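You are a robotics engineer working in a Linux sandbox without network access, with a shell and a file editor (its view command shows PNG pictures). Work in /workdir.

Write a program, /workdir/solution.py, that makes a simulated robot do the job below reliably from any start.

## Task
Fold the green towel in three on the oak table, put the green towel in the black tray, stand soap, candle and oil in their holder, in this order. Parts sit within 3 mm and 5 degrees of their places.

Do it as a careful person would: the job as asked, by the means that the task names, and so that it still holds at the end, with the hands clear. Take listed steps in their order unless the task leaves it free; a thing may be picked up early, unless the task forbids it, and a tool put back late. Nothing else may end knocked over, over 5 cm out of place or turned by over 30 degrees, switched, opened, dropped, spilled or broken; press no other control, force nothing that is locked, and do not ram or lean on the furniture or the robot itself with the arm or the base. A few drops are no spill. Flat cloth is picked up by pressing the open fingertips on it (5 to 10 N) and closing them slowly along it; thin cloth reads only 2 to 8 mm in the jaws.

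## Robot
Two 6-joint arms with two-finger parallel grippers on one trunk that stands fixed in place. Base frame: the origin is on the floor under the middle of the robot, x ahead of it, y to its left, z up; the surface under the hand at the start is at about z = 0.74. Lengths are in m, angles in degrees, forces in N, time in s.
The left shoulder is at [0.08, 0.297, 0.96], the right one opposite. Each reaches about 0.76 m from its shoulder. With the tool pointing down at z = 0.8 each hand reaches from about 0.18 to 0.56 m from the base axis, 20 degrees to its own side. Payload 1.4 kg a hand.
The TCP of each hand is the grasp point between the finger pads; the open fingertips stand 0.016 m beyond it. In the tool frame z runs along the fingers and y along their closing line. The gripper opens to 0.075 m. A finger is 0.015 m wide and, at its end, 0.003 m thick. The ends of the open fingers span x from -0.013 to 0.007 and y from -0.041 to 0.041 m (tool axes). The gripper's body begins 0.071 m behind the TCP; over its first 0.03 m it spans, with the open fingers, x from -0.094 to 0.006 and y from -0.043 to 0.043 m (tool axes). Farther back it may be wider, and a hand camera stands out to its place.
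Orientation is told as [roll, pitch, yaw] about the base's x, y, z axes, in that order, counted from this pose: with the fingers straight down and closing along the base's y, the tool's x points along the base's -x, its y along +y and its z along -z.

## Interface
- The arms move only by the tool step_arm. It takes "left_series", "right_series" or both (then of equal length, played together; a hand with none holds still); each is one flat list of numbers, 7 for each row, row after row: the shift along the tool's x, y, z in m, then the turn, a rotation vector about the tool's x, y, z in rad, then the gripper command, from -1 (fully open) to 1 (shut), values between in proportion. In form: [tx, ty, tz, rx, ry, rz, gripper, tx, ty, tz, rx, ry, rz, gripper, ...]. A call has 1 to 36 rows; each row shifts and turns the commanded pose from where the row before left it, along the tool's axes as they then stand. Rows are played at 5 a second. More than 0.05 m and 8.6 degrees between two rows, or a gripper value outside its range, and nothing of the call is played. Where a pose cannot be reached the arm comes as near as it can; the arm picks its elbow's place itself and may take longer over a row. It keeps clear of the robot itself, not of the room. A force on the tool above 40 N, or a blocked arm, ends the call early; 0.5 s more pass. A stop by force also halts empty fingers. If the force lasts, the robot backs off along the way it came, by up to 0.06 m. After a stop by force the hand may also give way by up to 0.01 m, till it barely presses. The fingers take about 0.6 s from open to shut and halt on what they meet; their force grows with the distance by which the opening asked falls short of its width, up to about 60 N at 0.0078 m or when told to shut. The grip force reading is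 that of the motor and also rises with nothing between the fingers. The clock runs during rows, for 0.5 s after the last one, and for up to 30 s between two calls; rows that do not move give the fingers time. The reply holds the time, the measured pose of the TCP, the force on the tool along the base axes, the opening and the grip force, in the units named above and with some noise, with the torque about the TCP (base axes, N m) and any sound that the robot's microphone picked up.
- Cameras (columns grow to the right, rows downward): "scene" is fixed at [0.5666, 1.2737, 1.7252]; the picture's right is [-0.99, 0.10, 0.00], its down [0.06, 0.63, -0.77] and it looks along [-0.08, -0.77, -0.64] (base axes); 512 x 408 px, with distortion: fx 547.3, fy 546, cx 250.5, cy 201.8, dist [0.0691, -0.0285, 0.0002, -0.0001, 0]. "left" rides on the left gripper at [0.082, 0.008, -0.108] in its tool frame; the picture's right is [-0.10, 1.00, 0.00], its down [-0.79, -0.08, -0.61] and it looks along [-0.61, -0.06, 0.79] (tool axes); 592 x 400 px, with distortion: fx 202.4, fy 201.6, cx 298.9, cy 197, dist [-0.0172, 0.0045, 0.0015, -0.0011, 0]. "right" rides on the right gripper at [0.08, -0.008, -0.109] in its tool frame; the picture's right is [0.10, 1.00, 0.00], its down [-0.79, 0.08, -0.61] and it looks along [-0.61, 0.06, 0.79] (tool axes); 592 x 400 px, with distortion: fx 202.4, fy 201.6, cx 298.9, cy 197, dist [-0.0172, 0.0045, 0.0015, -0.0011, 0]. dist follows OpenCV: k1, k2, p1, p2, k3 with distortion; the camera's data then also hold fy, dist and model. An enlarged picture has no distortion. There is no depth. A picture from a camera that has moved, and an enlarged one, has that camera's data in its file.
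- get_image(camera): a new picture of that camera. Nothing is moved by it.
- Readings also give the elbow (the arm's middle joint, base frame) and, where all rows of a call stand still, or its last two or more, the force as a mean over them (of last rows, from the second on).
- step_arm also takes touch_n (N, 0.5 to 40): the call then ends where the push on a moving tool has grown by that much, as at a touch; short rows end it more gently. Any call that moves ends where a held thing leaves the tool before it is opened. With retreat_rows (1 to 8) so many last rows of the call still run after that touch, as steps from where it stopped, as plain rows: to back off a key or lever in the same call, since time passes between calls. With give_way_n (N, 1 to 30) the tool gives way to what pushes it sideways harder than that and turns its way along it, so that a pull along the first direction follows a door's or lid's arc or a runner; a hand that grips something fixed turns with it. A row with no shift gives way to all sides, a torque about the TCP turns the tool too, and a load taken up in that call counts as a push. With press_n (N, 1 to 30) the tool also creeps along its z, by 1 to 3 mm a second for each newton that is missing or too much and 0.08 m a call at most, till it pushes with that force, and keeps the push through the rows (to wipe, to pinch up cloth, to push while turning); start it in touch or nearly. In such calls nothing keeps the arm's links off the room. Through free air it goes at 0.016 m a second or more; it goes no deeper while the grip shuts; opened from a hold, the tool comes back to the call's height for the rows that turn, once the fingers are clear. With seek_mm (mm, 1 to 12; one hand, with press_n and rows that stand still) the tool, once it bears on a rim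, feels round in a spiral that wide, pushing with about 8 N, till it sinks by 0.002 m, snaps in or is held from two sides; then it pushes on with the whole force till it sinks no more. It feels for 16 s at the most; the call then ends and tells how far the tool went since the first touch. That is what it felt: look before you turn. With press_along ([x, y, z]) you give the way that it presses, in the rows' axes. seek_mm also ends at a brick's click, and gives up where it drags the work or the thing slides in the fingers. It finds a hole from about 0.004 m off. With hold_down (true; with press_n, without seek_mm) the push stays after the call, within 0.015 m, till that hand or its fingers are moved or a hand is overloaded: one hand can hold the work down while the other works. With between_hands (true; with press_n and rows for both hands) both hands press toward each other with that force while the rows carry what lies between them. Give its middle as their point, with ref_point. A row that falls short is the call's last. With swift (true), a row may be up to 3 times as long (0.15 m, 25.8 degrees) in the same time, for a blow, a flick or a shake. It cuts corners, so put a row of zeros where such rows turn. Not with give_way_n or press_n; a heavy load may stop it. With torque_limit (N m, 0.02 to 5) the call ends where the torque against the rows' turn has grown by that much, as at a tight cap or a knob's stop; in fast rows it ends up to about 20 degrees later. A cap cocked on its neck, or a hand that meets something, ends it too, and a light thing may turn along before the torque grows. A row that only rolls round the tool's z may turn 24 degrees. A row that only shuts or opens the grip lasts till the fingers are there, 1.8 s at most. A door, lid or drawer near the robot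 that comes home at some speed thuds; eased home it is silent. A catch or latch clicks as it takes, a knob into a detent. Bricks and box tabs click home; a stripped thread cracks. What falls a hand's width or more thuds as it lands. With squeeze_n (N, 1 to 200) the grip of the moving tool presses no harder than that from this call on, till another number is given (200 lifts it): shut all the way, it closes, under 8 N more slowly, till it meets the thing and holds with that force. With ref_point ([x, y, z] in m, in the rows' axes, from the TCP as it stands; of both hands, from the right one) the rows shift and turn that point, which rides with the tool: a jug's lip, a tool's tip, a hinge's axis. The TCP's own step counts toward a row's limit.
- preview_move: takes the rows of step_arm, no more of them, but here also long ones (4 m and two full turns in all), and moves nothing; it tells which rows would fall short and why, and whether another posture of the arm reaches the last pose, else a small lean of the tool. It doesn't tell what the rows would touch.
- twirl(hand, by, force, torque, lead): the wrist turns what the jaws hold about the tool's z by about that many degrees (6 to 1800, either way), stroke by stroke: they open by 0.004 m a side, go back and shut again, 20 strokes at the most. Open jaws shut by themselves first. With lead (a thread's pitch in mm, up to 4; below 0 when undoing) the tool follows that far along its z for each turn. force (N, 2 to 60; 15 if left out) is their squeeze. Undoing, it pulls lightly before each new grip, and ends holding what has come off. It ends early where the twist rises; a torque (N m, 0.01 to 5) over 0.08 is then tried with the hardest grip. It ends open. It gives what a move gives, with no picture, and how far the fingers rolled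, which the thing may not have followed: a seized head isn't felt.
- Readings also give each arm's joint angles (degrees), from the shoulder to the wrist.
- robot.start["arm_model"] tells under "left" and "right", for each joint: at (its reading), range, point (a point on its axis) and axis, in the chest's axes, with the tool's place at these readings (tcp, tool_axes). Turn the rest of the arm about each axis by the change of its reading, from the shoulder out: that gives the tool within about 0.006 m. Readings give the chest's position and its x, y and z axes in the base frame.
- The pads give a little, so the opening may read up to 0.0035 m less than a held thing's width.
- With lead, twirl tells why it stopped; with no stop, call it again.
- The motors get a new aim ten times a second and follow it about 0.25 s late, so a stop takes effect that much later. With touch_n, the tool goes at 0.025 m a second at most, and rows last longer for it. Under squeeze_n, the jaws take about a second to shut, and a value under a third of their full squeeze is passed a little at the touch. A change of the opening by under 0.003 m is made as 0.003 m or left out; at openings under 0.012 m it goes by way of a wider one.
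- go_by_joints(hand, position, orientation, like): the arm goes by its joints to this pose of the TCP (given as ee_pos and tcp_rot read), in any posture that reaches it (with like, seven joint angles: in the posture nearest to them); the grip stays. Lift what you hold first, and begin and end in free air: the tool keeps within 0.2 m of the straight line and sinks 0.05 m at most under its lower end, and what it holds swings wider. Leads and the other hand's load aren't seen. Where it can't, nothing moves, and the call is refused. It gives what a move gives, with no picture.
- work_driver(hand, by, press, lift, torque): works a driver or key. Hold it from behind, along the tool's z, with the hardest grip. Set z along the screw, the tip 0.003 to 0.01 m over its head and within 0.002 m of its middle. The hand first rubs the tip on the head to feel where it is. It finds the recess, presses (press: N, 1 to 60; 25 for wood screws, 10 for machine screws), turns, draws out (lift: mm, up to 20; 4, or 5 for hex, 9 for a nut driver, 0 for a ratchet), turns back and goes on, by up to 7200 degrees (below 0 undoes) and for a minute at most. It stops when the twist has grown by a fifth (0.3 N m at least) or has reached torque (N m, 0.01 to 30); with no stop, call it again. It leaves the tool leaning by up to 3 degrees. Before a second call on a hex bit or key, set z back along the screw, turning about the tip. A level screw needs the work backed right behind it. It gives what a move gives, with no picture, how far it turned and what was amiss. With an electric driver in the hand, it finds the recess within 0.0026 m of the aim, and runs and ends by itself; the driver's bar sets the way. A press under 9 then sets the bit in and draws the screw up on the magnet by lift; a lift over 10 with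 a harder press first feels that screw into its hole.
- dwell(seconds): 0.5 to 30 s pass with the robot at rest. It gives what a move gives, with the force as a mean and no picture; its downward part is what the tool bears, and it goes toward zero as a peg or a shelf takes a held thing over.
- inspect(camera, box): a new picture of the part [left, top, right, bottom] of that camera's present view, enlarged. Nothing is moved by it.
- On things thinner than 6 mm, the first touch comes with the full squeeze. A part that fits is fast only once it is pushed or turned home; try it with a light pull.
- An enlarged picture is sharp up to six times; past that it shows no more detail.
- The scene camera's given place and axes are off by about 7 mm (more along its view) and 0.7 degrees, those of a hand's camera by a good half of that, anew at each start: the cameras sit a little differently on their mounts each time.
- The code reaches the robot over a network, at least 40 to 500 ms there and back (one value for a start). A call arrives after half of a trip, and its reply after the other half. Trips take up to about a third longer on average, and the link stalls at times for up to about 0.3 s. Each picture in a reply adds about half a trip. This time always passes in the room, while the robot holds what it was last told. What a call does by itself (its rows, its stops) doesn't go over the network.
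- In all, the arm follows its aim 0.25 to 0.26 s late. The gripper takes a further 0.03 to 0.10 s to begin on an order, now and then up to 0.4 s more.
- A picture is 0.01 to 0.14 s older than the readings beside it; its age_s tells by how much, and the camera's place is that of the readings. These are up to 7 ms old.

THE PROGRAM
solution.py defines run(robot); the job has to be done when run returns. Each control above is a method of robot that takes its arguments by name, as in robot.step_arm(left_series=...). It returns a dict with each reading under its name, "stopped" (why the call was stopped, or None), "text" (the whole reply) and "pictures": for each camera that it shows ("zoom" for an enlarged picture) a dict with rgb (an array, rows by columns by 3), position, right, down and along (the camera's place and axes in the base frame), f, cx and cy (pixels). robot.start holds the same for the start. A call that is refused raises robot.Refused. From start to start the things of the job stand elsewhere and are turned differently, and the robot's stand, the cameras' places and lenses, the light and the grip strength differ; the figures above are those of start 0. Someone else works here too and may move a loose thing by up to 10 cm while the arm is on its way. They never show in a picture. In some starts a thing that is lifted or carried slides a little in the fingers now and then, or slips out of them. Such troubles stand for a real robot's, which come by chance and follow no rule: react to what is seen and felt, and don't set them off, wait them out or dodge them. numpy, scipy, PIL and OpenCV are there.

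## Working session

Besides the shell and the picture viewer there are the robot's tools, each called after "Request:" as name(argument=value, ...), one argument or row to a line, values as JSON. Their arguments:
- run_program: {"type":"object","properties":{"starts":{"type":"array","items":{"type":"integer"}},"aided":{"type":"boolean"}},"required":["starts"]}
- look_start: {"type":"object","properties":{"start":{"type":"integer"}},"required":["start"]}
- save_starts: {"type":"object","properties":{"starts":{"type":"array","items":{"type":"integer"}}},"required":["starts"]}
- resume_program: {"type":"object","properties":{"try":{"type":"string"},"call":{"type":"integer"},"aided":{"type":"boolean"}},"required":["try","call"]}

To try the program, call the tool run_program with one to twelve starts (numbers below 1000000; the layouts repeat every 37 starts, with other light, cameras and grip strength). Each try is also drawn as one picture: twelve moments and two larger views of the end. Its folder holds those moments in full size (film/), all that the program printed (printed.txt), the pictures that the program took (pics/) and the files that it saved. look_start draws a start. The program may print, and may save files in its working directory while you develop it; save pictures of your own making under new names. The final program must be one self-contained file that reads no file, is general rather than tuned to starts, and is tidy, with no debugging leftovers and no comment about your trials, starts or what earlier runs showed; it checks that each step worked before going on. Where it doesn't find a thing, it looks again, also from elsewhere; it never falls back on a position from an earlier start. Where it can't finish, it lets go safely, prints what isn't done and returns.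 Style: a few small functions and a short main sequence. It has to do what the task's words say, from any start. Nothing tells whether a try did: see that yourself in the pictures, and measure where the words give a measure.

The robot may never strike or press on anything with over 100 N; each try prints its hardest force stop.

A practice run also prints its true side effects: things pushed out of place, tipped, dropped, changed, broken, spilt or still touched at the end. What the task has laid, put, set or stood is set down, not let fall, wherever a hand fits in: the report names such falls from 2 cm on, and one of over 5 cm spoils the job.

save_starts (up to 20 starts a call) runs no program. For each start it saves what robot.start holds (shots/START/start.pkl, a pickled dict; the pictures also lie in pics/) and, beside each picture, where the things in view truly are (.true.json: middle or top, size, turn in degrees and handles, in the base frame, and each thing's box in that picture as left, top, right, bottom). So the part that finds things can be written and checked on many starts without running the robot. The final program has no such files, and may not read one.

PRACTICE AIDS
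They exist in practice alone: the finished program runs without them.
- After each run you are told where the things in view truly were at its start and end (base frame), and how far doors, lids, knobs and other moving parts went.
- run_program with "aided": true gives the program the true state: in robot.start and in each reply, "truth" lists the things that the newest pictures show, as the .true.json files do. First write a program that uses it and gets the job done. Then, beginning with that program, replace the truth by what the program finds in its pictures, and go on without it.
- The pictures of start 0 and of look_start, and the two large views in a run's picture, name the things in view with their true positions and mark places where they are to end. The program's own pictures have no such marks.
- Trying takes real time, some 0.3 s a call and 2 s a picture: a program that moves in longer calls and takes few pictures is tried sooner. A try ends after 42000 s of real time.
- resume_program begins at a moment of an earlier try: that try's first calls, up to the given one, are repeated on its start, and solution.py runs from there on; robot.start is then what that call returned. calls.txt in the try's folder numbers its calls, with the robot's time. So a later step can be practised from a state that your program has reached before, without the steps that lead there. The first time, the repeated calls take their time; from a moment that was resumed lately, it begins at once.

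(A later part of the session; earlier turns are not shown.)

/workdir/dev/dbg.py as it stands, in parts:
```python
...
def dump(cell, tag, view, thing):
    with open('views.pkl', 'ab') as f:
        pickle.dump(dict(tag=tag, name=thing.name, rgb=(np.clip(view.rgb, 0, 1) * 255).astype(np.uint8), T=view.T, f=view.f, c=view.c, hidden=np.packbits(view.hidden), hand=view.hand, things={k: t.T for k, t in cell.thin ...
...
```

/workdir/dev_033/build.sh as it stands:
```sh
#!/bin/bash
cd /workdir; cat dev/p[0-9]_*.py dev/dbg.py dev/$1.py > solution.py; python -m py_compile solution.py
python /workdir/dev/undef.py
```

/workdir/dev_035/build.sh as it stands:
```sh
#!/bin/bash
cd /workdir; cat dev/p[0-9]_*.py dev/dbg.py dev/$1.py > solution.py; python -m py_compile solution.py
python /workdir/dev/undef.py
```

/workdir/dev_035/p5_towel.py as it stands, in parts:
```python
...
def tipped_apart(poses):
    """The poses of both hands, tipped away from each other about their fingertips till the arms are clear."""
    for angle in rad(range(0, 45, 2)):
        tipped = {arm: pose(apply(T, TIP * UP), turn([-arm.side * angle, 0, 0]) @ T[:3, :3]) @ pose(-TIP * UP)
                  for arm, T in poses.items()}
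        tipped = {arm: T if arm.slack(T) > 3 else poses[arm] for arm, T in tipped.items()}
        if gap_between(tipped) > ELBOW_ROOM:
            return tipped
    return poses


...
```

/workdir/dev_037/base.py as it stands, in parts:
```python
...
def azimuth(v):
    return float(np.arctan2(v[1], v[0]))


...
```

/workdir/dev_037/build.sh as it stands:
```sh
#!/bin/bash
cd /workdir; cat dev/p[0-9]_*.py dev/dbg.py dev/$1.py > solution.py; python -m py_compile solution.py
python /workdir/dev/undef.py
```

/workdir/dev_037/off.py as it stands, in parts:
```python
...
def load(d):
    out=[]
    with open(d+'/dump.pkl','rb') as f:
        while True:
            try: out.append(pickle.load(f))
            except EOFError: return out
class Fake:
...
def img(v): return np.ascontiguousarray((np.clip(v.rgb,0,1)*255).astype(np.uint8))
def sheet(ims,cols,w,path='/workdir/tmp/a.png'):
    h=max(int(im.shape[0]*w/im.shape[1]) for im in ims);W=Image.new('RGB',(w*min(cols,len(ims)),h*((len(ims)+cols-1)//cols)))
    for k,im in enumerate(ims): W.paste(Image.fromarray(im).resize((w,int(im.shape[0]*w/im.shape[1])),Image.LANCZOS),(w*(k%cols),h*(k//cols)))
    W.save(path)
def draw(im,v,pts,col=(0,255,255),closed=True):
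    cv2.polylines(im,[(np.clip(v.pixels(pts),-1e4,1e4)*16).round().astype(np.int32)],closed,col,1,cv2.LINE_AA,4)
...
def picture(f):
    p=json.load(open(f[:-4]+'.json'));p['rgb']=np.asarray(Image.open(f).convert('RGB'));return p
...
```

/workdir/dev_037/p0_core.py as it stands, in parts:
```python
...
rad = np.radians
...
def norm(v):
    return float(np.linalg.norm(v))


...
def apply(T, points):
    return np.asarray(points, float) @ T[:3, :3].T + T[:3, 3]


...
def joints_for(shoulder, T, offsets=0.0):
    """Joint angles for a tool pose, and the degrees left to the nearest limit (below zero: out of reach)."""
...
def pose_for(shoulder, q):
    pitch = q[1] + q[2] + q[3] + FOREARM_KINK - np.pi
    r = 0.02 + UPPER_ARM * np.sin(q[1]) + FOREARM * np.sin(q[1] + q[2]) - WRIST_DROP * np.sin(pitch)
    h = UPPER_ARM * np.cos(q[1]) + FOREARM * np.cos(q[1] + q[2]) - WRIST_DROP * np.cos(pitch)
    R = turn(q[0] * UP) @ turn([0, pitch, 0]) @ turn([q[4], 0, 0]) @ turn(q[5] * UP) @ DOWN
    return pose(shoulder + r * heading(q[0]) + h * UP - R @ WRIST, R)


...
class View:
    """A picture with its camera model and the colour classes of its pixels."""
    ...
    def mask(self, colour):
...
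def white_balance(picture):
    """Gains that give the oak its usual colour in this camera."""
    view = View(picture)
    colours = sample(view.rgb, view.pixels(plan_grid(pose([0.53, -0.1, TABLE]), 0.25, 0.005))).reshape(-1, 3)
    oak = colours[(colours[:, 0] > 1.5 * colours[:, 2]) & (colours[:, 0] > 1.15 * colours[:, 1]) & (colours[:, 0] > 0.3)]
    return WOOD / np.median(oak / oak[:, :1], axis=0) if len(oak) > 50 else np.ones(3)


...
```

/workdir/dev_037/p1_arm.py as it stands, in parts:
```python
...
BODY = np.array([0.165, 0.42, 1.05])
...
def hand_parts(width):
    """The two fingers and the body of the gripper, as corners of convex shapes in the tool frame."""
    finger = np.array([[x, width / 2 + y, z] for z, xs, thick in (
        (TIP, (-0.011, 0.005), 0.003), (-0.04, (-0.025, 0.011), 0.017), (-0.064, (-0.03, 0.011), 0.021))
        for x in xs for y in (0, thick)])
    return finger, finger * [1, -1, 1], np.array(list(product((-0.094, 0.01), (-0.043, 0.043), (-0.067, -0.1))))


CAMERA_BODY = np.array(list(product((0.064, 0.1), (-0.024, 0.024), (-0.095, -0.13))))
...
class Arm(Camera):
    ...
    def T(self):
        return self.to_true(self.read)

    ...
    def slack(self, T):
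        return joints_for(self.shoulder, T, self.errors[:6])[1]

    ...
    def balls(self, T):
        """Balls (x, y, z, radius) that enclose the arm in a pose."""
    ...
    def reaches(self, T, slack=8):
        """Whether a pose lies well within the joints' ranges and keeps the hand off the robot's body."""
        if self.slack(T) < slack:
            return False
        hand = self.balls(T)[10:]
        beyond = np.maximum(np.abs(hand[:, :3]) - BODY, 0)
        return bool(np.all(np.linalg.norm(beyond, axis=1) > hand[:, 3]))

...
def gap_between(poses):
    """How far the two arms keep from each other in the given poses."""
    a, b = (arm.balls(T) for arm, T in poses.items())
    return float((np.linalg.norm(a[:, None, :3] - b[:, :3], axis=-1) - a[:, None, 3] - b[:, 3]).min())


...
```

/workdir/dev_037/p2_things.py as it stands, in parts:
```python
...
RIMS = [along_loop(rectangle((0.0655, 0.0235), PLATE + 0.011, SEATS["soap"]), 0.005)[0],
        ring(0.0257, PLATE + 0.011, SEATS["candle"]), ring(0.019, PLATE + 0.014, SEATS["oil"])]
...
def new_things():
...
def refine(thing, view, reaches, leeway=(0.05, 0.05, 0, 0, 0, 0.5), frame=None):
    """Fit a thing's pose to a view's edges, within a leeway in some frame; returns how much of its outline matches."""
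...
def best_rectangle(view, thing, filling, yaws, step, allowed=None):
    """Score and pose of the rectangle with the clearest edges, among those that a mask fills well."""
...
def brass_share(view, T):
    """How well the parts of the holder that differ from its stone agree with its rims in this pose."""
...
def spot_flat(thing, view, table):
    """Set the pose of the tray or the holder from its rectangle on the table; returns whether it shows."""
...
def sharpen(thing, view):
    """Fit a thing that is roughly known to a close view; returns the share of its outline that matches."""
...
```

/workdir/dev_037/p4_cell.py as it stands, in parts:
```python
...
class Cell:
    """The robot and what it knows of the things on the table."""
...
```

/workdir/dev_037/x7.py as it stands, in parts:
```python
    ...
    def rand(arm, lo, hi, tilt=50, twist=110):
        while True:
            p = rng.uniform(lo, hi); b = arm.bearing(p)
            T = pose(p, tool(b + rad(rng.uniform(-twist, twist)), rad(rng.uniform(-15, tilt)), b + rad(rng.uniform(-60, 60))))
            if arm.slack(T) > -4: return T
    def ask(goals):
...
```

```bash
cd /workdir && ls runs/038_start7/pics | grep png | head -50 | tr '\n' ' '; grep -B7 -m1 "^TROUBLE" runs/038_start22/log.txt | cut -c1-400; sed -n 1,30p dev/off.py
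```

```text
000_left.png 000_right.png 000_scene.png 002_scene.png 003_zoom.png 004_zoom.png 005_zoom.png 006_zoom.png 007_zoom.png 008_zoom.png 011_left.png 014_left.png 016_left.png 019_left.png 021_left.png 024_left.png 027_left.png 029_left.png 032_left.png 034_left.png 039_right.png 041_right.png 044_right.png 046_right.png 048_right.png 051_right.png 054_right.png 056_right.png 059_right.png 061_right.png 064_scene.png 065_zoom.png 066_zoom.png 067_zoom.png 068_zoom.png 069_zoom.png 070_zoom.png 071_scene.png 072_zoom.png 073_zoom.png 074_zoom.png 075_zoom.png 076_zoom.png 077_zoom.png 080_left.png 082_left.png 085_left.png 087_left.png 089_left.png 092_left.png FLAP 0.147
  #134 t=246/735 R7 [ 0.684 -0.478  0.826] w55.4 F[-2  1  1]    
  #135 t=247/738 R2 [ 0.683 -0.48   0.903] w55.4 F[-4  2 -2]    
  #136 t=250/748 R12 [ 0.427 -0.162  0.945] w55.4 F[3 0 1]   ['right hand out of reach, approached as far as the arm can: row 10 (row 10: the arm would meet the other arm; short by 0.02 m and 3.0 degrees)'] [[23.6, 32.7, 0.0, 69.9, 72.9, 92.8, -16.7]]
OFF 0.065
  #137 t=251/751 R3 [ 0.427 -0.162  0.945] w55.4 F[2 1 0]   ['right hand out of reach, approached as far as the arm can: row 1 (row 1: the arm would meet the other arm; short by 0.032 m and 5.0 degrees)'] [[23.6, 32.7, 0.0, 69.9, 72.9, 92.7, -16.8]]
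OFF 0.065
TROUBLE a hand did not get where it was sent
# offline helpers
import glob
exec(''.join(open(f).read() for f in sorted(glob.glob('/workdir/dev/p[0-9]_*.py'))))
import pickle,json,time,sys
from PIL import Image
np.set_printoptions(precision=3,suppress=True,linewidth=220)
NAMES={'table':'oak table','tray':'black tray','holder':'stone holder','soap':'guest soap','candle':'votive candle','oil':'bath oil','towel':'green towel'}
def load(d):
    out=[]
    with open(d+'/dump.pkl','rb') as f:
        while True:
            try: out.append(pickle.load(f))
            except EOFError: return out
class Fake:
    def __init__(s,start): s.start=start
def img(v): return np.ascontiguousarray((np.clip(v.rgb,0,1)*255).astype(np.uint8))
def sheet(ims,cols,w,path='/workdir/tmp/a.png'):
    h=max(int(im.shape[0]*w/im.shape[1]) for im in ims);W=Image.new('RGB',(w*min(cols,len(ims)),h*((len(ims)+cols-1)//cols)))
    for k,im in enumerate(ims): W.paste(Image.fromarray(im).resize((w,int(im.shape[0]*w/im.shape[1])),Image.LANCZOS),(w*(k%cols),h*(k//cols)))
    W.save(path)
def draw(im,v,pts,col=(0,255,255),closed=True):
    cv2.polylines(im,[(np.clip(v.pixels(pts),-1e4,1e4)*16).round().astype(np.int32)],closed,col,1,cv2.LINE_AA,4)
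def true_things(truth):
    th=new_things();tr={t['name']:t for t in truth}
    for n,t in th.items():
        k=tr.get(NAMES[n]) or (tr.get('guest tray') if n=='tray' else None)
        if k: t.T=upright(at(k.get('centre',k.get('top')),TABLE),rad(k['yaw']+(90 if n in('table','tray') else 0)))
    return th
def picture(f):
    p=json.load(open(f[:-4]+'.json'));p['rgb']=np.asarray(Image.open(f).convert('RGB'));return p
```

```bash
cd /workdir && python - <<'E'
from PIL import Image
fs=['runs/038_start7/pics/%s.png'%n for n in ('002_scene','003_zoom','004_zoom','005_zoom')]
W=Image.new('RGB',(4*384,306))
for i,f in enumerate(fs): W.paste(Image.open(f).resize((384,306),Image.LANCZOS),(384*i,0))
W.save('tmp/a.png')
E
sed -n '/^ASIDE candle/,$p' runs/038_start2/log.txt | head -24 | cut -c1-330 | sed 's/out of reach, approached as far as the arm can//'; sed -n '/^class View/,/^def blobs/p' dev/p0_core.py
```

```text
ASIDE candle left [0.228 0.023] [0.64 0.28] tilt 35
  #75 t=159/370 L19 [0.22  0.014 0.857] w74.8 F[0 0 1]    
pick 0.17 [-13.6   5.2]
FAILED the candle is not where it was ['clear_lane', 'set_aside', 'pick']
  #78 t=162/375 L4 [0.22  0.014 0.857] w74.8 F[0 1 1] R4 [ 0.015 -0.525  1.026] w75.0 F[ 0 -2  1] {'squeeze_n': 200}   
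STATE fail call 78
  #79 t=169/384 L31 [0.028 0.544 1.03 ] w74.8 F[ 0  0 -2]    
  #85 t=178/398 L15 [0.37  0.304 0.943] w74.8 F[-4  0  0]    
examine soap [np.float64(1.1), np.float64(1.1), np.float64(1.1), np.float64(1.1)] 1.0 [ 1.5  2.2  0.  -0.4]
  #89 t=186/414 R22 [ 0.257 -0.085  0.945] w75.0 F[-1 -2 -1]    
examine candle [np.float64(0.38), np.float64(0.39), np.float64(0.39), np.float64(1.1)] 1.0 [-1.8  1.8  0.5  0. ]
  #93 t=190/423 L4 [0.368 0.222 0.941] w74.8 F[ 2 -1 -1]    
examine oil [np.float64(0.34), np.float64(0.34), np.float64(0.36), np.float64(0.78)] 1.0 [ 1.  2.  0. -0.]
  #97 t=198/438 L21 [0.025 0.542 1.034] w74.8 F[ 0 -1 -2] R21 [ 0.019 -0.526  1.023] w75.0 F[ 0  2 -2]    
  #99 t=202/448 R16 [ 0.39  -0.247  1.017] w75.0 F[-2  0 -2]    
LANE [ 0.33 -0.05] 0
ASIDE candle left [ 0.235 -0.07 ] [0.64 0.28] tilt 35
  #103 t=211/464 R15 [ 0.014 -0.522  1.026] w75.0 F[-1 -3  1]    
  #104 t=218/473 L28 [ 0.222 -0.079  0.858] w74.8 F[-1  0  1]    
pick 1.0 [ 0.5 -0.4]
  #107 t=220/478 L4 [ 0.223 -0.08   0.831] w70.8 F[-1  0  1]   ["left hand : row 2 (row 2: the arm would meet the robot's body; short by 0.006 m and 0.0 degrees)"] [[63.8, 20.4, 0.0, 121.4, 3.2, 79.2, -13.3]]
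OFF 0.04
  #108 t=221/479 L2 [ 0.223 -0.079  0.827] w70.8 F[0 0 3]   ["left hand : row 1 (row 1: the arm would meet the robot's body; short by 0.016 m and 0.0 degrees)"] [[63.8, 21.0, 0.0, 121.7, 2.4, 79.2, -13.3]]
OFF 0.035
class View:
    """A picture with its camera model and the colour classes of its pixels."""

    def __init__(self, picture, gains=1.0):
        self.rgb = (picture["rgb"] * (np.ones(3) * gains / 255)).astype(np.float32)
        self.size = np.array(self.rgb.shape[1::-1])
        self.stated = self.T = pose_of_picture(picture)
        self.f = np.array([picture["f"], picture.get("fy", picture["f"])], float)
        self.c = np.array([picture["cx"], picture["cy"]], float)
        self.dist = np.array(picture.get("dist", np.zeros(5)), float)
        self.hidden = np.zeros(self.rgb.shape[:2], bool)

    def pixels(self, points, T=None):
        local = apply(inverse(self.T if T is None else T), points)
        x, y = np.moveaxis(local[..., :2] / np.maximum(local[..., 2:], 1e-3), -1, 0)
        k1, k2, p1, p2, k3 = self.dist
        r2 = np.minimum(x * x + y * y, 4.0)
        gain = 1 + r2 * (k1 + r2 * (k2 + r2 * k3))
        near = r2 < 4.0
        u = x * gain + near * (2 * p1 * x * y + p2 * (r2 + 2 * x * x))
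        v = y * gain + near * (2 * p2 * x * y + p1 * (r2 + 2 * y * y))
        return np.stack([u, v], -1) * self.f + self.c

    def rays(self, pixels):
        plain = (np.asarray(pixels, float) - self.c) / self.f
        flat = cv2.undistortPoints(plain.reshape(-1, 1, 2), np.eye(3), self.dist).reshape(plain.shape)
        return np.concatenate([flat, np.ones_like(flat[..., :1])], -1) @ self.T[:3, :3].T

    def on_plane(self, pixels, z=TABLE):
        rays = self.rays(pixels)
        return self.T[:3, 3] + rays * (z - self.T[2, 3]) / np.minimum(rays[..., 2:], -1e-3)

    def shows(self, pixels, border=0):
        return np.all((pixels >= border) & (pixels <= self.size - 1 - border), axis=-1)

    def scale(self, point):
        """Pixels per metre at a point."""
        return self.f[0] / max(apply(inverse(self.T), point)[2], 0.02)

    def cover(self, points, border=0):
        """The pixels covered by the convex hull of some points, with a border so many pixels wide."""
        image = np.zeros(self.size[::-1], np.uint8)
        loop = cv2.convexHull(np.clip(self.pixels(points), -1e4, 1e4).round().astype(np.int32))
        cv2.fillConvexPoly(image, loop, 1)
        cv2.polylines(image, [loop], True, 1, int(np.clip(2 * border, 1, 250)))
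        return image > 0

    @cached_property
    def smooth(self):
        return cv2.split(cv2.GaussianBlur(self.rgb, (0, 0), 0.7))

    @cached_property
    def hsv(self):
        return cv2.split(cv2.cvtColor(cv2.merge(self.smooth), cv2.COLOR_RGB2HSV))

    def mask(self, colour):
        h, s, v = self.hsv
        return {"wood": lambda: (h > 26) & (h < 40) & (s > 0.49) & (s < 0.75) & (v > 0.3),
                "bare": lambda: (h > 22) & (h < 42) & (s > 0.46) & (v > 0.2),
                "stone": lambda: (h > 15) & (h < 55) & (s < 0.44) & (v > 0.45),
                "black": lambda: (v < 0.2) | ((s < 0.4) & (v < 0.62) & ((h < 50) | (s < 0.15))),
                "towel": lambda: (h > 38) & (h < 170) & (np.log(cv2.merge(self.smooth) + 0.02) @ [-0.62, 1, -0.38] > 0.06),
                "hem": lambda: (h > 20) & (h < 70) & (s > 0.1) & (s < 0.46) & (v > 0.3),
                "soap": lambda: (h > 265) & (h < 358) & (s > 0.12) & (s < 0.55) & (v > 0.2),
                "candle": lambda: ((h < 21) | (h > 355)) & (s > 0.58) & (v > 0.25),
                "oil": lambda: (h > 205) & (h < 262) & (s > 0.35) & (v > 0.12)}[colour]()

    def contrast(self, name):
        """An image in which the named thing is brighter than what lies round it; the own hand is left out."""
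        r, g, b = self.smooth
        image = {"table": lambda: r - b, "tray": lambda: b - r, "holder": lambda: b,
                 "soap": lambda: np.clip(3 * (b - g) / (r + g + b + 0.1), -0.15, 0.12),
                 "candle": lambda: np.clip((r - 1.5 * g) / (r + g + 0.1), -0.03, 0.2),
                 "oil": lambda: np.clip((b - 0.42 * r) / (r + b + 0.04), -1, 0.4)}[name]()
        return np.where(self.hidden, np.nan, image)


def sample(image, pixels):
    """Values of an image at pixels, zero outside of it."""
    pixels = np.clip(pixels, -1e4, 1e4).astype(np.float32)
    grid = pixels if pixels.ndim == 3 else pixels[None]
    values = cv2.remap(np.asarray(image, np.float32), grid, None, cv2.INTER_LINEAR)
    return values if pixels.ndim == 3 else values[0]


def plan_grid(T, half, step):
    """A square grid of points in the x-y plane of a pose; columns run along its x."""
    line = np.arange(-round(half / step), round(half / step) + 1) * step
    x, y = np.meshgrid(line, line)
    return apply(T, np.stack([x, y, 0 * x], -1))


def white_balance(picture):
    """Gains that give the oak its usual colour in this camera."""
    view = View(picture)
    colours = sample(view.rgb, view.pixels(plan_grid(pose([0.53, -0.1, TABLE]), 0.25, 0.005))).reshape(-1, 3)
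    oak = colours[(colours[:, 0] > 1.5 * colours[:, 2]) & (colours[:, 0] > 1.15 * colours[:, 1]) & (colours[:, 0] > 0.3)]
    return WOOD / np.median(oak / oak[:, :1], axis=0) if len(oak) > 50 else np.ones(3)


def blobs(mask, least):
```

View /workdir/tmp/a.png

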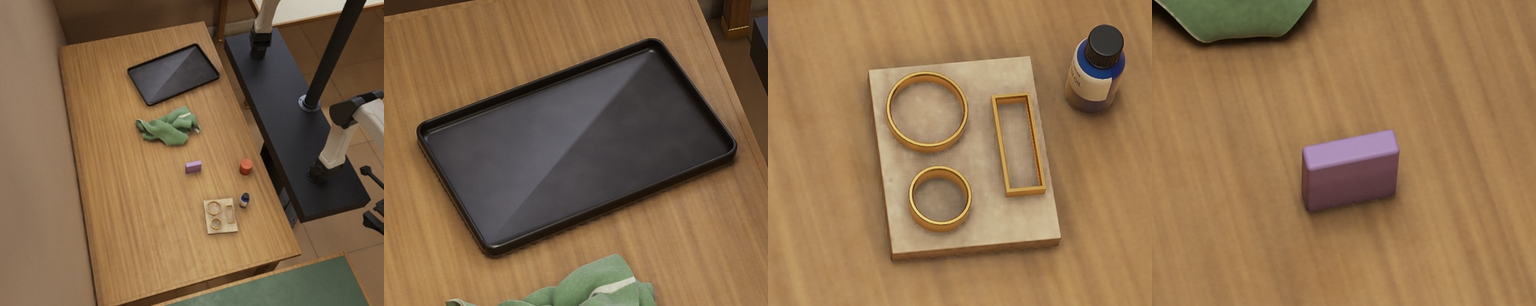

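```bash
cd /workdir && cat > dev/t28.py <<'E'
exec(open('/workdir/dev/off.py').read())
d='/workdir/runs/038_start7/pics/'
g=white_balance(picture(d+'000_scene.png'));ims=[]
for a,b in (('002','004'),('064','066')):
    v=View(picture(d+a+'_scene.png'),g);z=View(picture(d+b+'_zoom.png'),g)
    th=new_things();t=th['table'];h=th['holder']
    t.T=best_rectangle(v,t,v.mask('wood')*0.5,rad(np.arange(-60,61,2)),0.012)[1];refine(t,v,(0.03,0.015,0.008))
    print(spot_flat(h,v,t),h.T[:2,3],np.degrees(azimuth(h.T[:3,0])))
    im=img(z);draw(im,z,h.points,(255,0,0))
    print(sharpen(h,z),h.T[:2,3],np.degrees(azimuth(h.T[:3,0])),brass_share(z,h.T))
    draw(im,z,h.points)
    for r in RIMS: draw(im,z,apply(h.T,r))
    ims+=[im]
ims+=[np.dstack([z.mask('stone')*255]*3).astype(np.uint8)]
sheet(ims,3,400)
E
python dev/t28.py
```

```text
True [0.443 0.306] 78.0
1.0 [0.441 0.308] 80.42728685245376 0.8505031069446093
True [0.443 0.306] 78.0
1.0 [0.441 0.308] 80.42758235223258 0.8542685743878727
```

View /workdir/tmp/a.png

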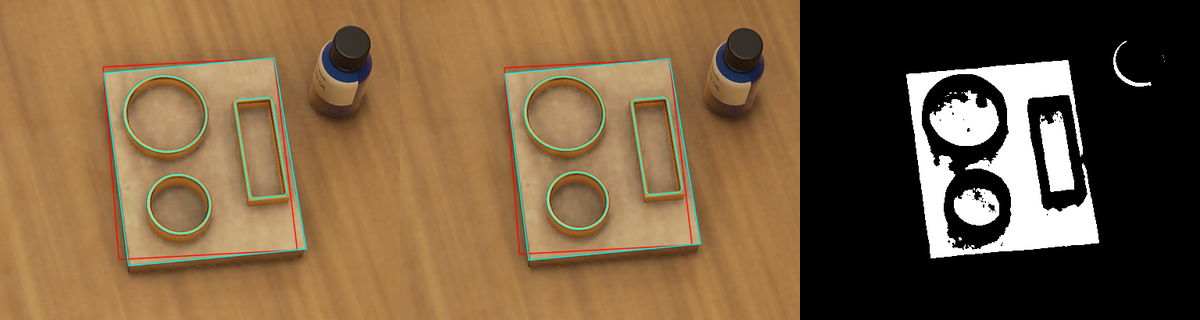

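```bash
cd /workdir && sed -n '/^def joints_for/,/^class View/p' dev/p0_core.py | head -60; grep -n "JOINT_RANGE =\|^UPPER_ARM\|^WRIST\|FOREARM" dev/p0_core.py | head -5; grep -h "would meet the robot's body" runs/0[23]*/log.txt | grep -o "[LR][0-9]* \[[^]]*\] w[0-9.]*\|short by [0-9.]* m\|\[\[.*\]\]" | paste -sd' ' | sed 's/\]\] /]]\n/g' | awk '!s[substr($0,4,14)]++' | cut -c1-220 | head -20
```

```text
def joints_for(shoulder, T, offsets=0.0):
    """Joint angles for a tool pose, and the degrees left to the nearest limit (below zero: out of reach)."""
    w = apply(T, WRIST) - shoulder
    swing = azimuth(w)
    M = turn(-swing * UP) @ T[:3, :3]
    pitch = np.arctan2(-M[0, 2], -M[2, 2])
    r = np.hypot(w[0], w[1]) - 0.02 + WRIST_DROP * np.sin(pitch)
    h = w[2] + WRIST_DROP * np.cos(pitch)
    c = (r * r + h * h - UPPER_ARM ** 2 - FOREARM ** 2) / (2 * UPPER_ARM * FOREARM)
    bend = np.arccos(np.clip(c, -1, 1))
    lift = np.arctan2(r, h) - np.arctan2(FOREARM * np.sin(bend), UPPER_ARM + FOREARM * np.cos(bend))
    q = np.array([swing, lift, bend, wrap(np.pi + pitch - lift - bend - FOREARM_KINK),
                  np.arcsin(np.clip(M[1, 2], -1, 1)), np.arctan2(-M[1, 0], M[1, 1])])
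    slack = np.degrees(min((q - offsets - JOINT_RANGE[0]).min(), (JOINT_RANGE[1] - q + offsets).min()))
    return q, slack - 100 * max(abs(c) - 1, 0)


def pose_for(shoulder, q):
    pitch = q[1] + q[2] + q[3] + FOREARM_KINK - np.pi
    r = 0.02 + UPPER_ARM * np.sin(q[1]) + FOREARM * np.sin(q[1] + q[2]) - WRIST_DROP * np.sin(pitch)
    h = UPPER_ARM * np.cos(q[1]) + FOREARM * np.cos(q[1] + q[2]) - WRIST_DROP * np.cos(pitch)
    R = turn(q[0] * UP) @ turn([0, pitch, 0]) @ turn([q[4], 0, 0]) @ turn(q[5] * UP) @ DOWN
    return pose(shoulder + r * heading(q[0]) + h * UP - R @ WRIST, R)


# ---------------------------------------------------------------- pictures

WOOD = np.array([1.0, 0.72, 0.42])


def pose_of_picture(picture):
    axes = np.column_stack([picture[key] for key in ("right", "down", "along")])
    return pose(picture["position"], Rotation.from_matrix(axes).as_matrix())


class View:
124:UPPER_ARM, FOREARM, WRIST_DROP = 0.264, 0.25224, 0.074
125:WRIST = np.array([-0.044, 0.0, -0.1663])
126:FOREARM_KINK = rad(13.76)
127:JOINT_RANGE = rad([[-140, -60, 26, -88, -88, -118], [140, 118, 146, 88, 88, 118]])
138:    c = (r * r + h * h - UPPER_ARM ** 2 - FOREARM ** 2) / (2 * UPPER_ARM * FOREARM)
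R14 [ 0.211 -0.138  0.931] w75.0 short by 0.004 m R16 [ 0.228 -0.159  0.944] w75.0 short by 0.003 m R7 [ 0.227 -0.156  0.944] w75.0 short by 0.017 m R4 [ 0.292 -0.455  0.784] w40.3 short by 0.028 m [[-62.1, 24.0, 0.0, 15
L4 [0.221 0.205 0.807] w58.1 short by 0.016 m [[18.2, 3.1, 0.0, 145.5, 41.6, 62.2, -105.1]]
L3 [0.219 0.206 0.792] w58.1 short by 0.009 m [[18.0, 6.0, 0.0, 147.2, 37.2, 62.2, -105.3]]
L2 [0.218 0.206 0.791] w58.1 short by 0.008 m [[18.0, 6.1, 0.0, 147.3, 37.0, 62.2, -105.3]]
L4 [ 0.213 -0.063  0.813] w57.9 short by 0.018 m [[57.6, 29.6, 0.0, 109.5, 30.8, 53.3, -78.0]]
L4 [ 0.223 -0.08   0.831] w70.8 short by 0.006 m [[63.8, 20.4, 0.0, 121.4, 3.2, 79.2, -13.3]]
L2 [ 0.223 -0.079  0.827] w70.8 short by 0.016 m [[63.8, 21.0, 0.0, 121.7, 2.4, 79.2, -13.3]]
L2 [ 0.223 -0.078  0.826] w70.8 short by 0.017 m [[64.0, 20.8, 0.0, 122.4, 1.6, 80.2, -12.3]]
L4 [ 0.224 -0.079  0.829] w70.8 short by 0.004 m [[63.8, 20.5, 0.0, 121.9, 2.2, 79.7, -12.3]]
```

```bash
cd /workdir && cat > dev/t29.py <<'E'
exec(open('/workdir/dev/off.py').read())
cell=Cell(Fake(pickle.load(open('/workdir/shots/2/start.pkl','rb'))))
a=cell.left
print(np.degrees(joints_for(a.shoulder,a.read)[0]), cell.robot.start['left_joint angles'])
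for j in ([18.2, 3.1, 0.0, 145.5, 41.6, 62.2, -105.1],[18.0, 6.1, 0.0, 147.3, 37.0, 62.2, -105.3],[57.6, 29.6, 0.0, 109.5, 30.8, 53.3, -78.0],[63.8, 20.4, 0.0, 121.4, 3.2, 79.2, -13.3]):
    q=rad([-j[0],j[1],j[3]-13.76,j[4],j[5]-90,-j[6]])
    for s5,s6 in product((1,-1),repeat=2):
        T=pose_for(a.shoulder,q*[1,1,1,1,s5,s6]);print(s5,s6,T[:3,3],end='; ')
    print()
E
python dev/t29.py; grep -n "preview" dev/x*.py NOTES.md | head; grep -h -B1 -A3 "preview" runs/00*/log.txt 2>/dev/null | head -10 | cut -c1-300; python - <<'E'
from PIL import Image
im=Image.open('/workdir/runs/038_start2/film.png');print(im.size)
E
```

```text
[-33.023  19.444  67.463  79.165   0.109  32.923] [33.0, 19.5, 0.0, 81.2, 79.2, 90.1, 33.0]
1 1 [0.203 0.132 0.846]; 1 -1 [0.22  0.205 0.807]; -1 1 [0.245 0.281 0.807]; -1 -1 [0.275 0.35  0.846]; 
1 1 [0.202 0.133 0.83 ]; 1 -1 [0.218 0.207 0.791]; -1 1 [0.243 0.283 0.791]; -1 -1 [0.273 0.352 0.83 ]; 
1 1 [ 0.15  -0.092  0.863]; 1 -1 [ 0.213 -0.062  0.813]; -1 1 [0.323 0.007 0.813]; -1 -1 [0.376 0.052 0.863]; 
1 1 [ 0.204 -0.087  0.835]; 1 -1 [ 0.223 -0.08   0.831]; -1 1 [ 0.261 -0.061  0.831]; -1 -1 [ 0.278 -0.05   0.835]; 
dev/x7.py:17:        try: r = robot.r.preview_move(**rows)
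dev/x7.py:25:    pickle.dump(out, open('previews.pkl', 'wb'))
(1280, 1000)
```

```bash
cd /workdir && cat dev/x7.py; ls runs/*/previews.pkl; python - <<'E'
import pickle,glob
o=pickle.load(open(glob.glob('/workdir/runs/*/previews.pkl')[0],'rb'));print(len(o));
import itertools
for x in o[:2]: print(str(x[-1])[:700])
for x in o:
    if 'body' in str(x[-1]): print(str(x[-1])[:900]);break
E
```

```text
def row(arm, T): return [float(v) for v in [*apply(inverse(arm.read), T[:3, 3]), *turn_between(arm.read, T), 1 - 2 * 0.045 / WIDEST]]
def experiment(robot):
    cell = Cell(robot); cell.extra = {}; L, R = cell.arms
    rng = np.random.default_rng(1); out = []
    park(L, R)
    def rand(arm, lo, hi, tilt=50, twist=110):
        while True:
            p = rng.uniform(lo, hi); b = arm.bearing(p)
            T = pose(p, tool(b + rad(rng.uniform(-twist, twist)), rad(rng.uniform(-15, tilt)), b + rad(rng.uniform(-60, 60))))
            if arm.slack(T) > -4: return T
    def ask(goals):
        rows = {}
        for arm, T in goals.items():
            last, rows[arm.name + '_series'] = arm.read, []
            for U in arm.arc(T, arm.read)[3::4][:-1] + [T]:
                rows[arm.name + '_series'] += [float(v) for v in [*apply(inverse(last), U[:3, 3]), *turn_between(last, U), -0.2]]; last = U
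        try: r = robot.r.preview_move(**rows)
        except robot.Refused as e: r = {'text': 'REFUSED ' + str(e)}
        out.append(({a.name: T for a, T in goals.items()}, {a.name: a.read for a in cell.arms}, {k: v for k, v in r.items() if k != 'pictures'}))
    for i in range(250): ask({L: rand(L, [0.15, -0.3, 0.76], [0.75, 0.6, 1.0], 70)})
    for i in range(100): ask({L: rand(L, [0.2, -0.2, 1.0], [0.6, 0.4, 1.5], 110)})
    for i in range(500):
        a = rand(L, [0.25, -0.15, 0.76], [0.58, 0.25, 0.9], 35)
        ask({L: a, R: rand(R, a[:3, 3] + [-0.22, -0.3, -0.0], a[:3, 3] + [0.1, -0.08, 0.08], 25)})
    pickle.dump(out, open('previews.pkl', 'wb'))
    move({L: L.arc(pose([0.4, 0.2, 0.9], tool(0)))}, rest=2); v = cell.scene.look(); z = cell.scene.zoom(v, L.T[:3, 3] + [0, 0, 0.12] + ring(0.2, 0))
    pickle.dump((z.rgb, z.T, z.f, z.c, L.T), open('hand.pkl', 'wb'))
runs/019_start24/previews.pkl
850
{'stopped': None, 'text': 'every row is in reach', 'every row is in reach': ''}
{'stopped': None, 'text': 'every row is in reach', 'every row is in reach': ''}
{'stopped': None, 'text': "left hand would fall short: row 3 (row 3: the arm would meet the robot's body; short by 0.06 m and 34.0 degrees; no clear posture reaches the last pose from here)", 'left hand would fall short': "row 3 (row 3: the arm would meet the robot's body; short by 0.06 m and 34.0 degrees; no clear posture reaches the last pose from here)"}
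```

```bash
cd /workdir && python - <<'E'
s=open('dev/x7.py').read()
s=s[:s.index('    for i in range(250)')].replace('if arm.slack(T) > -4','if arm.slack(T) > 3')
s+='''    def body_gap(T):
        hand = L.balls(T)[10:]; return (np.linalg.norm(np.maximum(np.abs(hand[:, :3]) - BODY, 0), axis=1) - hand[:, 3]).min()
    while len(out) < 1300:
        T = rand(L, [0.13, -0.25, 0.755], [0.42, 0.62, 0.83 if len(out) % 3 else 1.1], 60)
        if -0.05 < body_gap(T) < 0.04: ask({L: T})
    while len(out) < 2200:
        a = rand(L, [0.25, -0.2, 0.76], [0.62, 0.25, 0.85 if len(out) % 2 else 1.1], 40)
        b = rand(R, np.minimum(a[:3, 3] + [-0.25, -0.35, -0.0], [0.4, 0, 1]), a[:3, 3] + [0.1, -0.02, 0.2 if len(out) % 2 else 0.05], 35)
        if -0.035 < gap_between({L: a, R: b}) < 0.05 and L.reaches(a, 0) and R.reaches(b, 0): ask({L: a, R: b})
    pickle.dump(out, open('previews.pkl', 'wb'))
'''
open('dev/x21.py','w').write(s)
E
dev/build.sh x21
```

```text
(no output)
```

Request:
run_program(
  starts=[2],
  aided=true,
)

```text
start 2: the program ran to its end; ended at 810 s after 2201 calls; force stops 0; side effects: none; picture: runs/039_start2/film.png
truly, at the start (base frame, m): green towel middle [0.449, -0.256, 0.768], its own corners [[0.366, -0.158, 0.749], [0.45, -0.19, 0.743], [0.549, -0.366, 0.745], [0.5, -0.192, 0.743]], 20% lying open; oak table top [0.485, -0.23, 0.74], turned 90.0 degrees; guest tray top [0.483, -0.527, 0.745], turned -81.0 degrees; stone holder middle [0.495, 0.221, 0.755], turned 19.0 degrees; guest soap middle [0.361, 0.308, 0.77], turned 167.0 degrees; votive candle middle [0.221, 0.019, 0.767], turned 157.0 degrees; bath oil middle [0.31, 0.051, 0.782], turned 117.0 degrees
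truly, at the end (base frame, m): green towel middle [0.449, -0.256, 0.768], its own corners [[0.366, -0.158, 0.749], [0.45, -0.19, 0.743], [0.549, -0.366, 0.745], [0.5, -0.192, 0.743]], 20% lying open; oak table top [0.485, -0.23, 0.74], turned 90.0 degrees; guest tray top [0.483, -0.527, 0.745], turned -81.0 degrees; stone holder middle [0.495, 0.221, 0.755], turned 19.0 degrees; guest soap middle [0.361, 0.308, 0.77], turned 167.0 degrees; votive candle middle [0.221, 0.019, 0.767], turned 157.0 degrees; bath oil middle [0.31, 0.051, 0.782], turned 117.0 degrees; black pebble middle [0.31, 0.631, 0.748], turned -93.0 degrees
```

```bash
cd /workdir && cat > dev/t29.py <<'E'
exec(open('/workdir/dev/off.py').read())
import re,collections
cell=Cell(Fake(pickle.load(open('/workdir/shots/2/start.pkl','rb'))))
L,R=cell.arms
o=pickle.load(open('/workdir/runs/039_start2/previews.pkl','rb'))
why=lambda t:(re.findall(r'row \d: ([^;]*);',t) or ['ok'])[0]
print(collections.Counter(why(x[2]['text']) for x in o[:1300]),collections.Counter(why(x[2]['text']) for x in o[1300:]))
def body_gaps(T):
    hand = L.balls(T)[5:]; return (np.linalg.norm(np.maximum(np.abs(hand[:, :3]) - BODY, 0), axis=1) - hand[:, 3])
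A=[(x[0]['left'],why(x[2]['text'])) for x in o[:1300]]
g=np.array([body_gaps(T)[5:].min() for T,_ in A]);hit=np.array(['body' in w for _,w in A]);ok=np.array([w=='ok' for _,w in A])
if __name__=='__main__':
  for lo in np.arange(-0.05,0.04,0.01):
    m=(g>=lo)&(g<lo+0.01);print(round(lo,2),hit[m].sum(),ok[m].sum())
  B=[(x[0],why(x[2]['text'])) for x in o[1300:]]
  g=np.array([gap_between({L:T['left'],R:T['right']}) for T,_ in B]);hit=np.array(['other' in w for _,w in B]);ok=np.array([w=='ok' for _,w in B])
  for lo in np.arange(-0.04,0.05,0.01):
    m=(g>=lo)&(g<lo+0.01);print(round(lo,2),hit[m].sum(),ok[m].sum())
E
python dev/t29.py
```

```text
Counter({'ok': 940, "the arm would meet the robot's body": 358, 'the arm would meet the other arm': 2}) Counter({'ok': 736, 'the arm would meet the other arm': 162, "the arm would meet the robot's body": 2})
-0.05 92 30
-0.04 157 165
-0.03 35 73
-0.02 33 80
-0.01 20 80
0.0 13 108
0.01 8 112
0.02 0 143
0.03 0 149
-0.04 32 18
-0.03 43 35
-0.02 41 58
-0.01 20 71
0.0 12 106
0.01 8 99
0.02 5 114
0.03 1 114
0.04 0 121
```

```bash
cd /workdir && cat > dev/t30.py <<'E'
__name__='x';exec(open('/workdir/dev/t29.py').read())
def pts(T):
    return apply(T,np.vstack([np.vstack([np.linspace(a,b,6) for a in p for b in p]) for p in hand_parts(0.045)+(CAMERA_BODY,)]))
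free=np.vstack([pts(T) for (T,w) in A if w=='ok'])
# least x reached by hand points of accepted poses, per y and z band
zs=np.arange(0.74,1.12,0.03)
print('y\\z  ',*['%.2f '%z for z in zs])
for y in np.arange(-0.25,0.65,0.05):
    print('%5.2f'%y,*['%5s'%(('%.3f'%free[m,0].min()) if (m:=(abs(free[:,1]-y)<0.025)&(abs(free[:,2]-z)<0.015)).any() else '') for z in zs])
E
python dev/t30.py | tail -19
```

```text
y\z   0.74  0.77  0.80  0.83  0.86  0.89  0.92  0.95  0.98  1.01  1.04  1.07  1.10 
-0.25 0.223 0.185 0.169 0.166 0.167 0.141 0.144 0.134 0.128 0.122 0.146 0.083 0.086
-0.20 0.209 0.175 0.169 0.160 0.118 0.112 0.110 0.125 0.128 0.120 0.064 0.065 0.076
-0.15 0.167 0.155 0.148 0.165 0.112 0.071 0.094 0.066 0.062 0.109 0.051 0.045 0.071
-0.10 0.173 0.156 0.160 0.153 0.067 0.067 0.067 0.071 0.066 0.094 0.051 0.049 0.032
-0.05 0.192 0.166 0.156 0.143 0.104 0.086 0.084 0.090 0.073 0.050 0.057 0.055 0.028
-0.00 0.194 0.172 0.153 0.147 0.074 0.073 0.083 0.064 0.052 0.041 0.054 0.053 0.062
 0.05 0.192 0.172 0.168 0.156 0.077 0.076 0.088 0.083 0.060 0.032 0.029 -0.003 -0.009
 0.10 0.179 0.163 0.166 0.153 0.097 0.092 0.082 0.070 0.073 0.046 0.014 -0.003 -0.008
 0.15 0.194 0.179 0.157 0.122 0.104 0.091 0.089 0.052 0.053 0.050 0.060 0.031 0.030
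 0.20 0.185 0.185 0.165 0.148 0.111 0.087 0.081 0.059 0.045 0.063 0.069 0.037 0.037
 0.25 0.204 0.192 0.174 0.162 0.111 0.104 0.103 0.127 0.112 0.084 0.078 0.076 0.062
 0.30 0.217 0.179 0.176 0.172 0.111 0.108 0.103 0.111 0.101 0.092 0.035 0.025 0.062
 0.35 0.213 0.183 0.180 0.175 0.096 0.068 0.061 0.080 0.096 0.053 0.032 0.017 0.014
 0.40 0.216 0.165 0.092 0.162 0.077 0.060 0.052 0.071 0.021 0.031 0.037 0.031 0.037
 0.45 0.150 0.072 0.013 0.007 0.051 0.053 0.052 -0.001 0.004 0.032 0.040 0.035 0.038
 0.50 0.106 0.090 -0.000 -0.006 0.034 0.028 0.028 0.032 0.026 0.016 0.020 0.055 0.062
 0.55 0.110 0.097 0.072 0.047 0.038 0.033 0.032 0.030 0.034 0.028 0.029 0.059 0.055
 0.60 0.106 0.094 0.079 0.071 0.066 0.064 0.037 0.035 0.055 0.044 0.049 0.069 0.108
```

```bash
cd /workdir && cat > dev/t30.py <<'E'
__name__='x';exec(open('/workdir/dev/t29.py').read())
SK=np.unique(np.vstack([np.linspace(a,b,4) for p in hand_parts(0.045)+(CAMERA_BODY,) for a in p for b in p if (np.abs(a-b)>0.02).sum()==1]).round(3),axis=0);print(len(SK))
P=np.array([apply(T,SK) for T,_ in A]);Bl=np.array([L.balls(T) for T,_ in A])
def gap(p):
    x,y,z,r,rw=p
    d=np.abs(P)-[x,y,z];g1=(np.linalg.norm(np.maximum(d,0),axis=2)+np.minimum(d.max(2),0)).min(1)
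    d=np.stack([np.linalg.norm(np.abs(P[...,:2])-[0.06,0.3],axis=2)-r,P[...,2]-1.0],-1);g2=(np.linalg.norm(np.maximum(d,0),axis=2)+np.minimum(d.max(2),0)).min(1)
    d=np.abs(Bl[:,10:12,:3])-[x,y,z];g3=(np.linalg.norm(np.maximum(d,0),axis=2)+np.minimum(d.max(2),0)).min(1)-rw
    return np.min([g1,g2,g3],0)
f=lambda p:np.logaddexp(0,np.where(hit,1,-1)*gap(p)/0.002).sum()
r=optimize.minimize(f,[0.15,0.4,0.845,0.045,0.04],method='Nelder-Mead',options=dict(maxfev=400));print(r.x,r.fun)
g=gap(r.x)
for lo in np.arange(-0.02,0.02,0.004):
    m=(g>=lo)&(g<lo+0.004);print(round(lo,3),hit[m].sum(),ok[m].sum())
for i in np.where(hit&(g>0.006))[0]: print(g[i].round(3),A[i][0][:3,3],A[i][0][:3,2],A[i][0][:3,0],o[i][2]['text'][28:42])
E
python dev/t30.py | tail -32
```

```text
0.008 11 41
0.012 7 42
0.016 2 47
0.014 [0.221 0.376 0.758] [-0.071 -0.189 -0.979] [-0.233  0.958 -0.168] row 3 (row 3: 
0.007 [0.232 0.218 0.824] [ 0.284 -0.032 -0.958] [-0.876  0.397 -0.273] row 3 (row 3: 
0.017 [0.33  0.315 0.767] [ 0.474 -0.419 -0.774] [-0.729  0.306 -0.613] row 3 (row 3: 
0.011 [0.235 0.003 0.796] [-0.023 -0.053 -0.998] [ 0.472  0.88  -0.058] row 3 (row 3: 
0.029 [0.259 0.096 0.814] [-0.048 -0.543 -0.839] [ 0.816  0.463 -0.346] row 3 (row 3: 
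0.011 [0.22  0.246 0.816] [ 0.042 -0.022 -0.999] [-0.063  0.998 -0.025] row 3 (row 3: 
0.012 [ 0.233 -0.134  0.815] [ 0.119 -0.146 -0.982] [ 0.627  0.778 -0.04 ] row 3 (row 3: 
0.009 [0.233 0.126 0.823] [ 0.239 -0.214 -0.947] [ 0.387  0.916 -0.11 ] row 3 (row 3: 
0.006 [0.144 0.49  0.812] [ 0.022  0.067 -0.998] [ 0.984 -0.179  0.01 ] row 3 (row 3: 
0.01 [0.257 0.195 0.757] [-0.084  0.027 -0.996] [ 0.541  0.84  -0.023] row 3 (row 3: 
0.012 [ 0.225 -0.058  0.844] [ 0.198 -0.657 -0.728] [ 0.51   0.703 -0.496] row 3 (row 3: 
0.008 [0.166 0.266 0.92 ] [ 0.141  0.092 -0.986] [-0.591 -0.791 -0.158] row 3 (row 3: 
0.022 [0.226 0.4   0.756] [-0.213  0.081 -0.974] [ 0.204 -0.971 -0.125] row 3 (row 3: 
0.017 [0.248 0.377 0.81 ] [ 0.113  0.113 -0.987] [ 0.562 -0.826 -0.031] row 3 (row 3: 
0.013 [ 0.239 -0.139  0.765] [-0.152 -0.244 -0.958] [ 0.327  0.902 -0.281] row 3 (row 3: 
0.011 [0.219 0.101 0.803] [-0.041 -0.226 -0.973] [ 0.903  0.409 -0.133] row 3 (row 3: 
0.023 [0.154 0.174 1.002] [ 0.169 -0.829 -0.534] [-0.963 -0.254  0.089] row 3 (row 3: 
0.009 [ 0.208 -0.075  0.787] [-0.183 -0.821 -0.541] [-0.102  0.563 -0.82 ] row 3 (row 3: 
0.013 [0.213 0.168 0.777] [-0.172 -0.05  -0.984] [-0.252  0.968 -0.005] row 3 (row 3: 
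0.011 [0.22  0.303 0.794] [-0.025 -0.002 -1.   ] [ 0.026 -1.     0.002] row 3 (row 3: 
0.014 [0.231 0.061 0.811] [-0.069  0.202 -0.977] [0.695 0.713 0.098] row 3 (row 3: 
0.008 [0.173 0.482 0.828] [ 0.018  0.047 -0.999] [ 0.944 -0.331  0.001] row 3 (row 3: 
0.007 [0.165 0.501 0.8  ] [ 0.225  0.167 -0.96 ] [-0.931 -0.253 -0.263] row 3 (row 3: 
0.012 [ 0.25  -0.079  0.823] [ 0.193 -0.057 -0.98 ] [0.931 0.325 0.165] row 3 (row 3: 
0.008 [ 0.211 -0.021  0.798] [-0.405 -0.61  -0.681] [ 0.779  0.16  -0.606] row 3 (row 3: 
0.008 [0.206 0.454 0.811] [-0.039 -0.14  -0.989] [ 0.585 -0.806  0.091] row 3 (row 3: 
0.006 [ 0.216 -0.067  0.8  ] [-0.003 -0.012 -1.   ] [ 0.066  0.998 -0.013] row 3 (row 3: 
0.012 [0.235 0.445 0.767] [ 0.098  0.266 -0.959] [ 0.307 -0.925 -0.225] row 3 (row 3: 
0.016 [ 0.239 -0.019  0.77 ] [-0.21  -0.748 -0.629] [ 0.473  0.485 -0.735] row 3 (row 3: 
```

```bash
cd /workdir && cat > dev/t30.py <<'E'
__name__='x';exec(open('/workdir/dev/t29.py').read())
Ts=np.array([T for T,_ in A]);Bl=np.array([L.balls(T) for T,_ in A])
old=pickle.load(open('/workdir/runs/019_start24/previews.pkl','rb'))[350:]
B=[(x[0],why(x[2]['text'])) for x in o[1300:]+old];B=[b for b in B if b[1]=='ok' or 'other' in b[1]]
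TL,TR=(np.array([b[0][k] for b in B]) for k in ('left','right'));BL=np.array([L.balls(T) for T in TL]);BR=np.array([R.balls(T) for T in TR]);hit2=np.array([b[1]!='ok' for b in B])
sd=lambda d:np.linalg.norm(np.maximum(d,0),axis=-1)+np.minimum(d.max(-1),0)
H0=np.array([[-0.003,0.022,0.005,0.012],[-0.007,0.028,-0.04,0.022],[-0.015,0.025,-0.09,0.03],[-0.07,0.025,-0.09,0.03],[-0.044,0.005,-0.13,0.04],[0.03,0.002,-0.12,0.02],[0.082,0.01,-0.11,0.024]])
p0=np.r_[0.15,0.4,0.845,0.045,1.0,0.04,0.04,0.04,0.04,H0.ravel()]
def balls(p,T,Bs):
    H=p[9:].reshape(-1,4);H=np.vstack([H,H*[1,-1,1,1]])
    c=np.einsum('nij,kj->nki',T[:,:3,:3],H[:,:3])+T[:,None,:3,3]
    return np.concatenate([Bs[:,6:12,:3],c],1),np.r_[[p[5]]*3,p[6:9],H[:,3]]
def gap(p):
    c,r=balls(p,Ts,Bl)
    g1=sd(np.abs(c)-p[:3])-r;g2=sd(np.stack([np.linalg.norm(np.abs(c[...,:2])-[0.06,0.3],axis=2)-p[3],c[...,2]-p[4]],-1))-r
    return np.minimum(g1,g2).min(1)
def gap2(p):
    (a,r),(b,_)=balls(p,TL,BL),balls(p,TR,BR)
    d=np.sqrt(np.maximum((a*a).sum(2)[:,:,None]+(b*b).sum(2)[:,None]-2*a@b.transpose(0,2,1),0))
    return (d-r-r[:,None]).min((1,2))
f=lambda x:(lambda p:np.logaddexp(0,np.where(hit,1,-1)*gap(p)/0.002).sum()+np.logaddexp(0,np.where(hit2,1,-1)*gap2(p)/0.002).sum()+0.3*(x*x).sum())(p0+0.01*x)
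r=optimize.minimize(f,0*p0,method='L-BFGS-B',options=dict(maxiter=60,eps=0.02));p=p0+0.01*r.x;print(r.fun,p[:9]);print(p[9:].reshape(-1,4))
g,g2=gap(p),gap2(p)
for lo in np.arange(-0.016,0.024,0.004):
    m=(g>=lo)&(g<lo+0.004);m2=(g2>=lo)&(g2<lo+0.004);print(round(lo,3),hit[m].sum(),ok[m].sum(),'|',hit2[m2].sum(),(~hit2)[m2].sum())
print(np.sort(g[hit])[-4:],np.sort(g2[hit2])[-4:])
E
time python dev/t30.py | tail -20
```

```text
Counter({'ok': 940, "the arm would meet the robot's body": 358, 'the arm would meet the other arm': 2}) Counter({'ok': 736, 'the arm would meet the other arm': 162, "the arm would meet the robot's body": 2})
537.6346057688128 [0.168 0.437 0.863 0.059 1.015 0.036 0.052 0.036 0.028]
[[-0.005  0.038  0.007  0.008]
 [-0.001  0.06  -0.047  0.003]
 [-0.015  0.023 -0.091  0.015]
 [-0.088  0.049 -0.056  0.008]
 [-0.046  0.001 -0.133  0.032]
 [ 0.025 -0.    -0.12   0.003]
 [ 0.081 -0.001 -0.122  0.013]]
-0.016 42 0 | 21 4
-0.012 37 0 | 26 7
-0.008 37 1 | 28 12
-0.004 31 15 | 23 20
0.0 10 33 | 21 32
0.004 3 38 | 11 43
0.008 2 47 | 10 50
0.012 0 56 | 0 53
0.016 0 47 | 4 58
0.02 1 50 | 1 53
[0.009 0.009 0.024 0.032] [0.03  0.036 0.039 0.058]
real	1m11.861s
user	1m4.861s
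sys	0m10.082s
```

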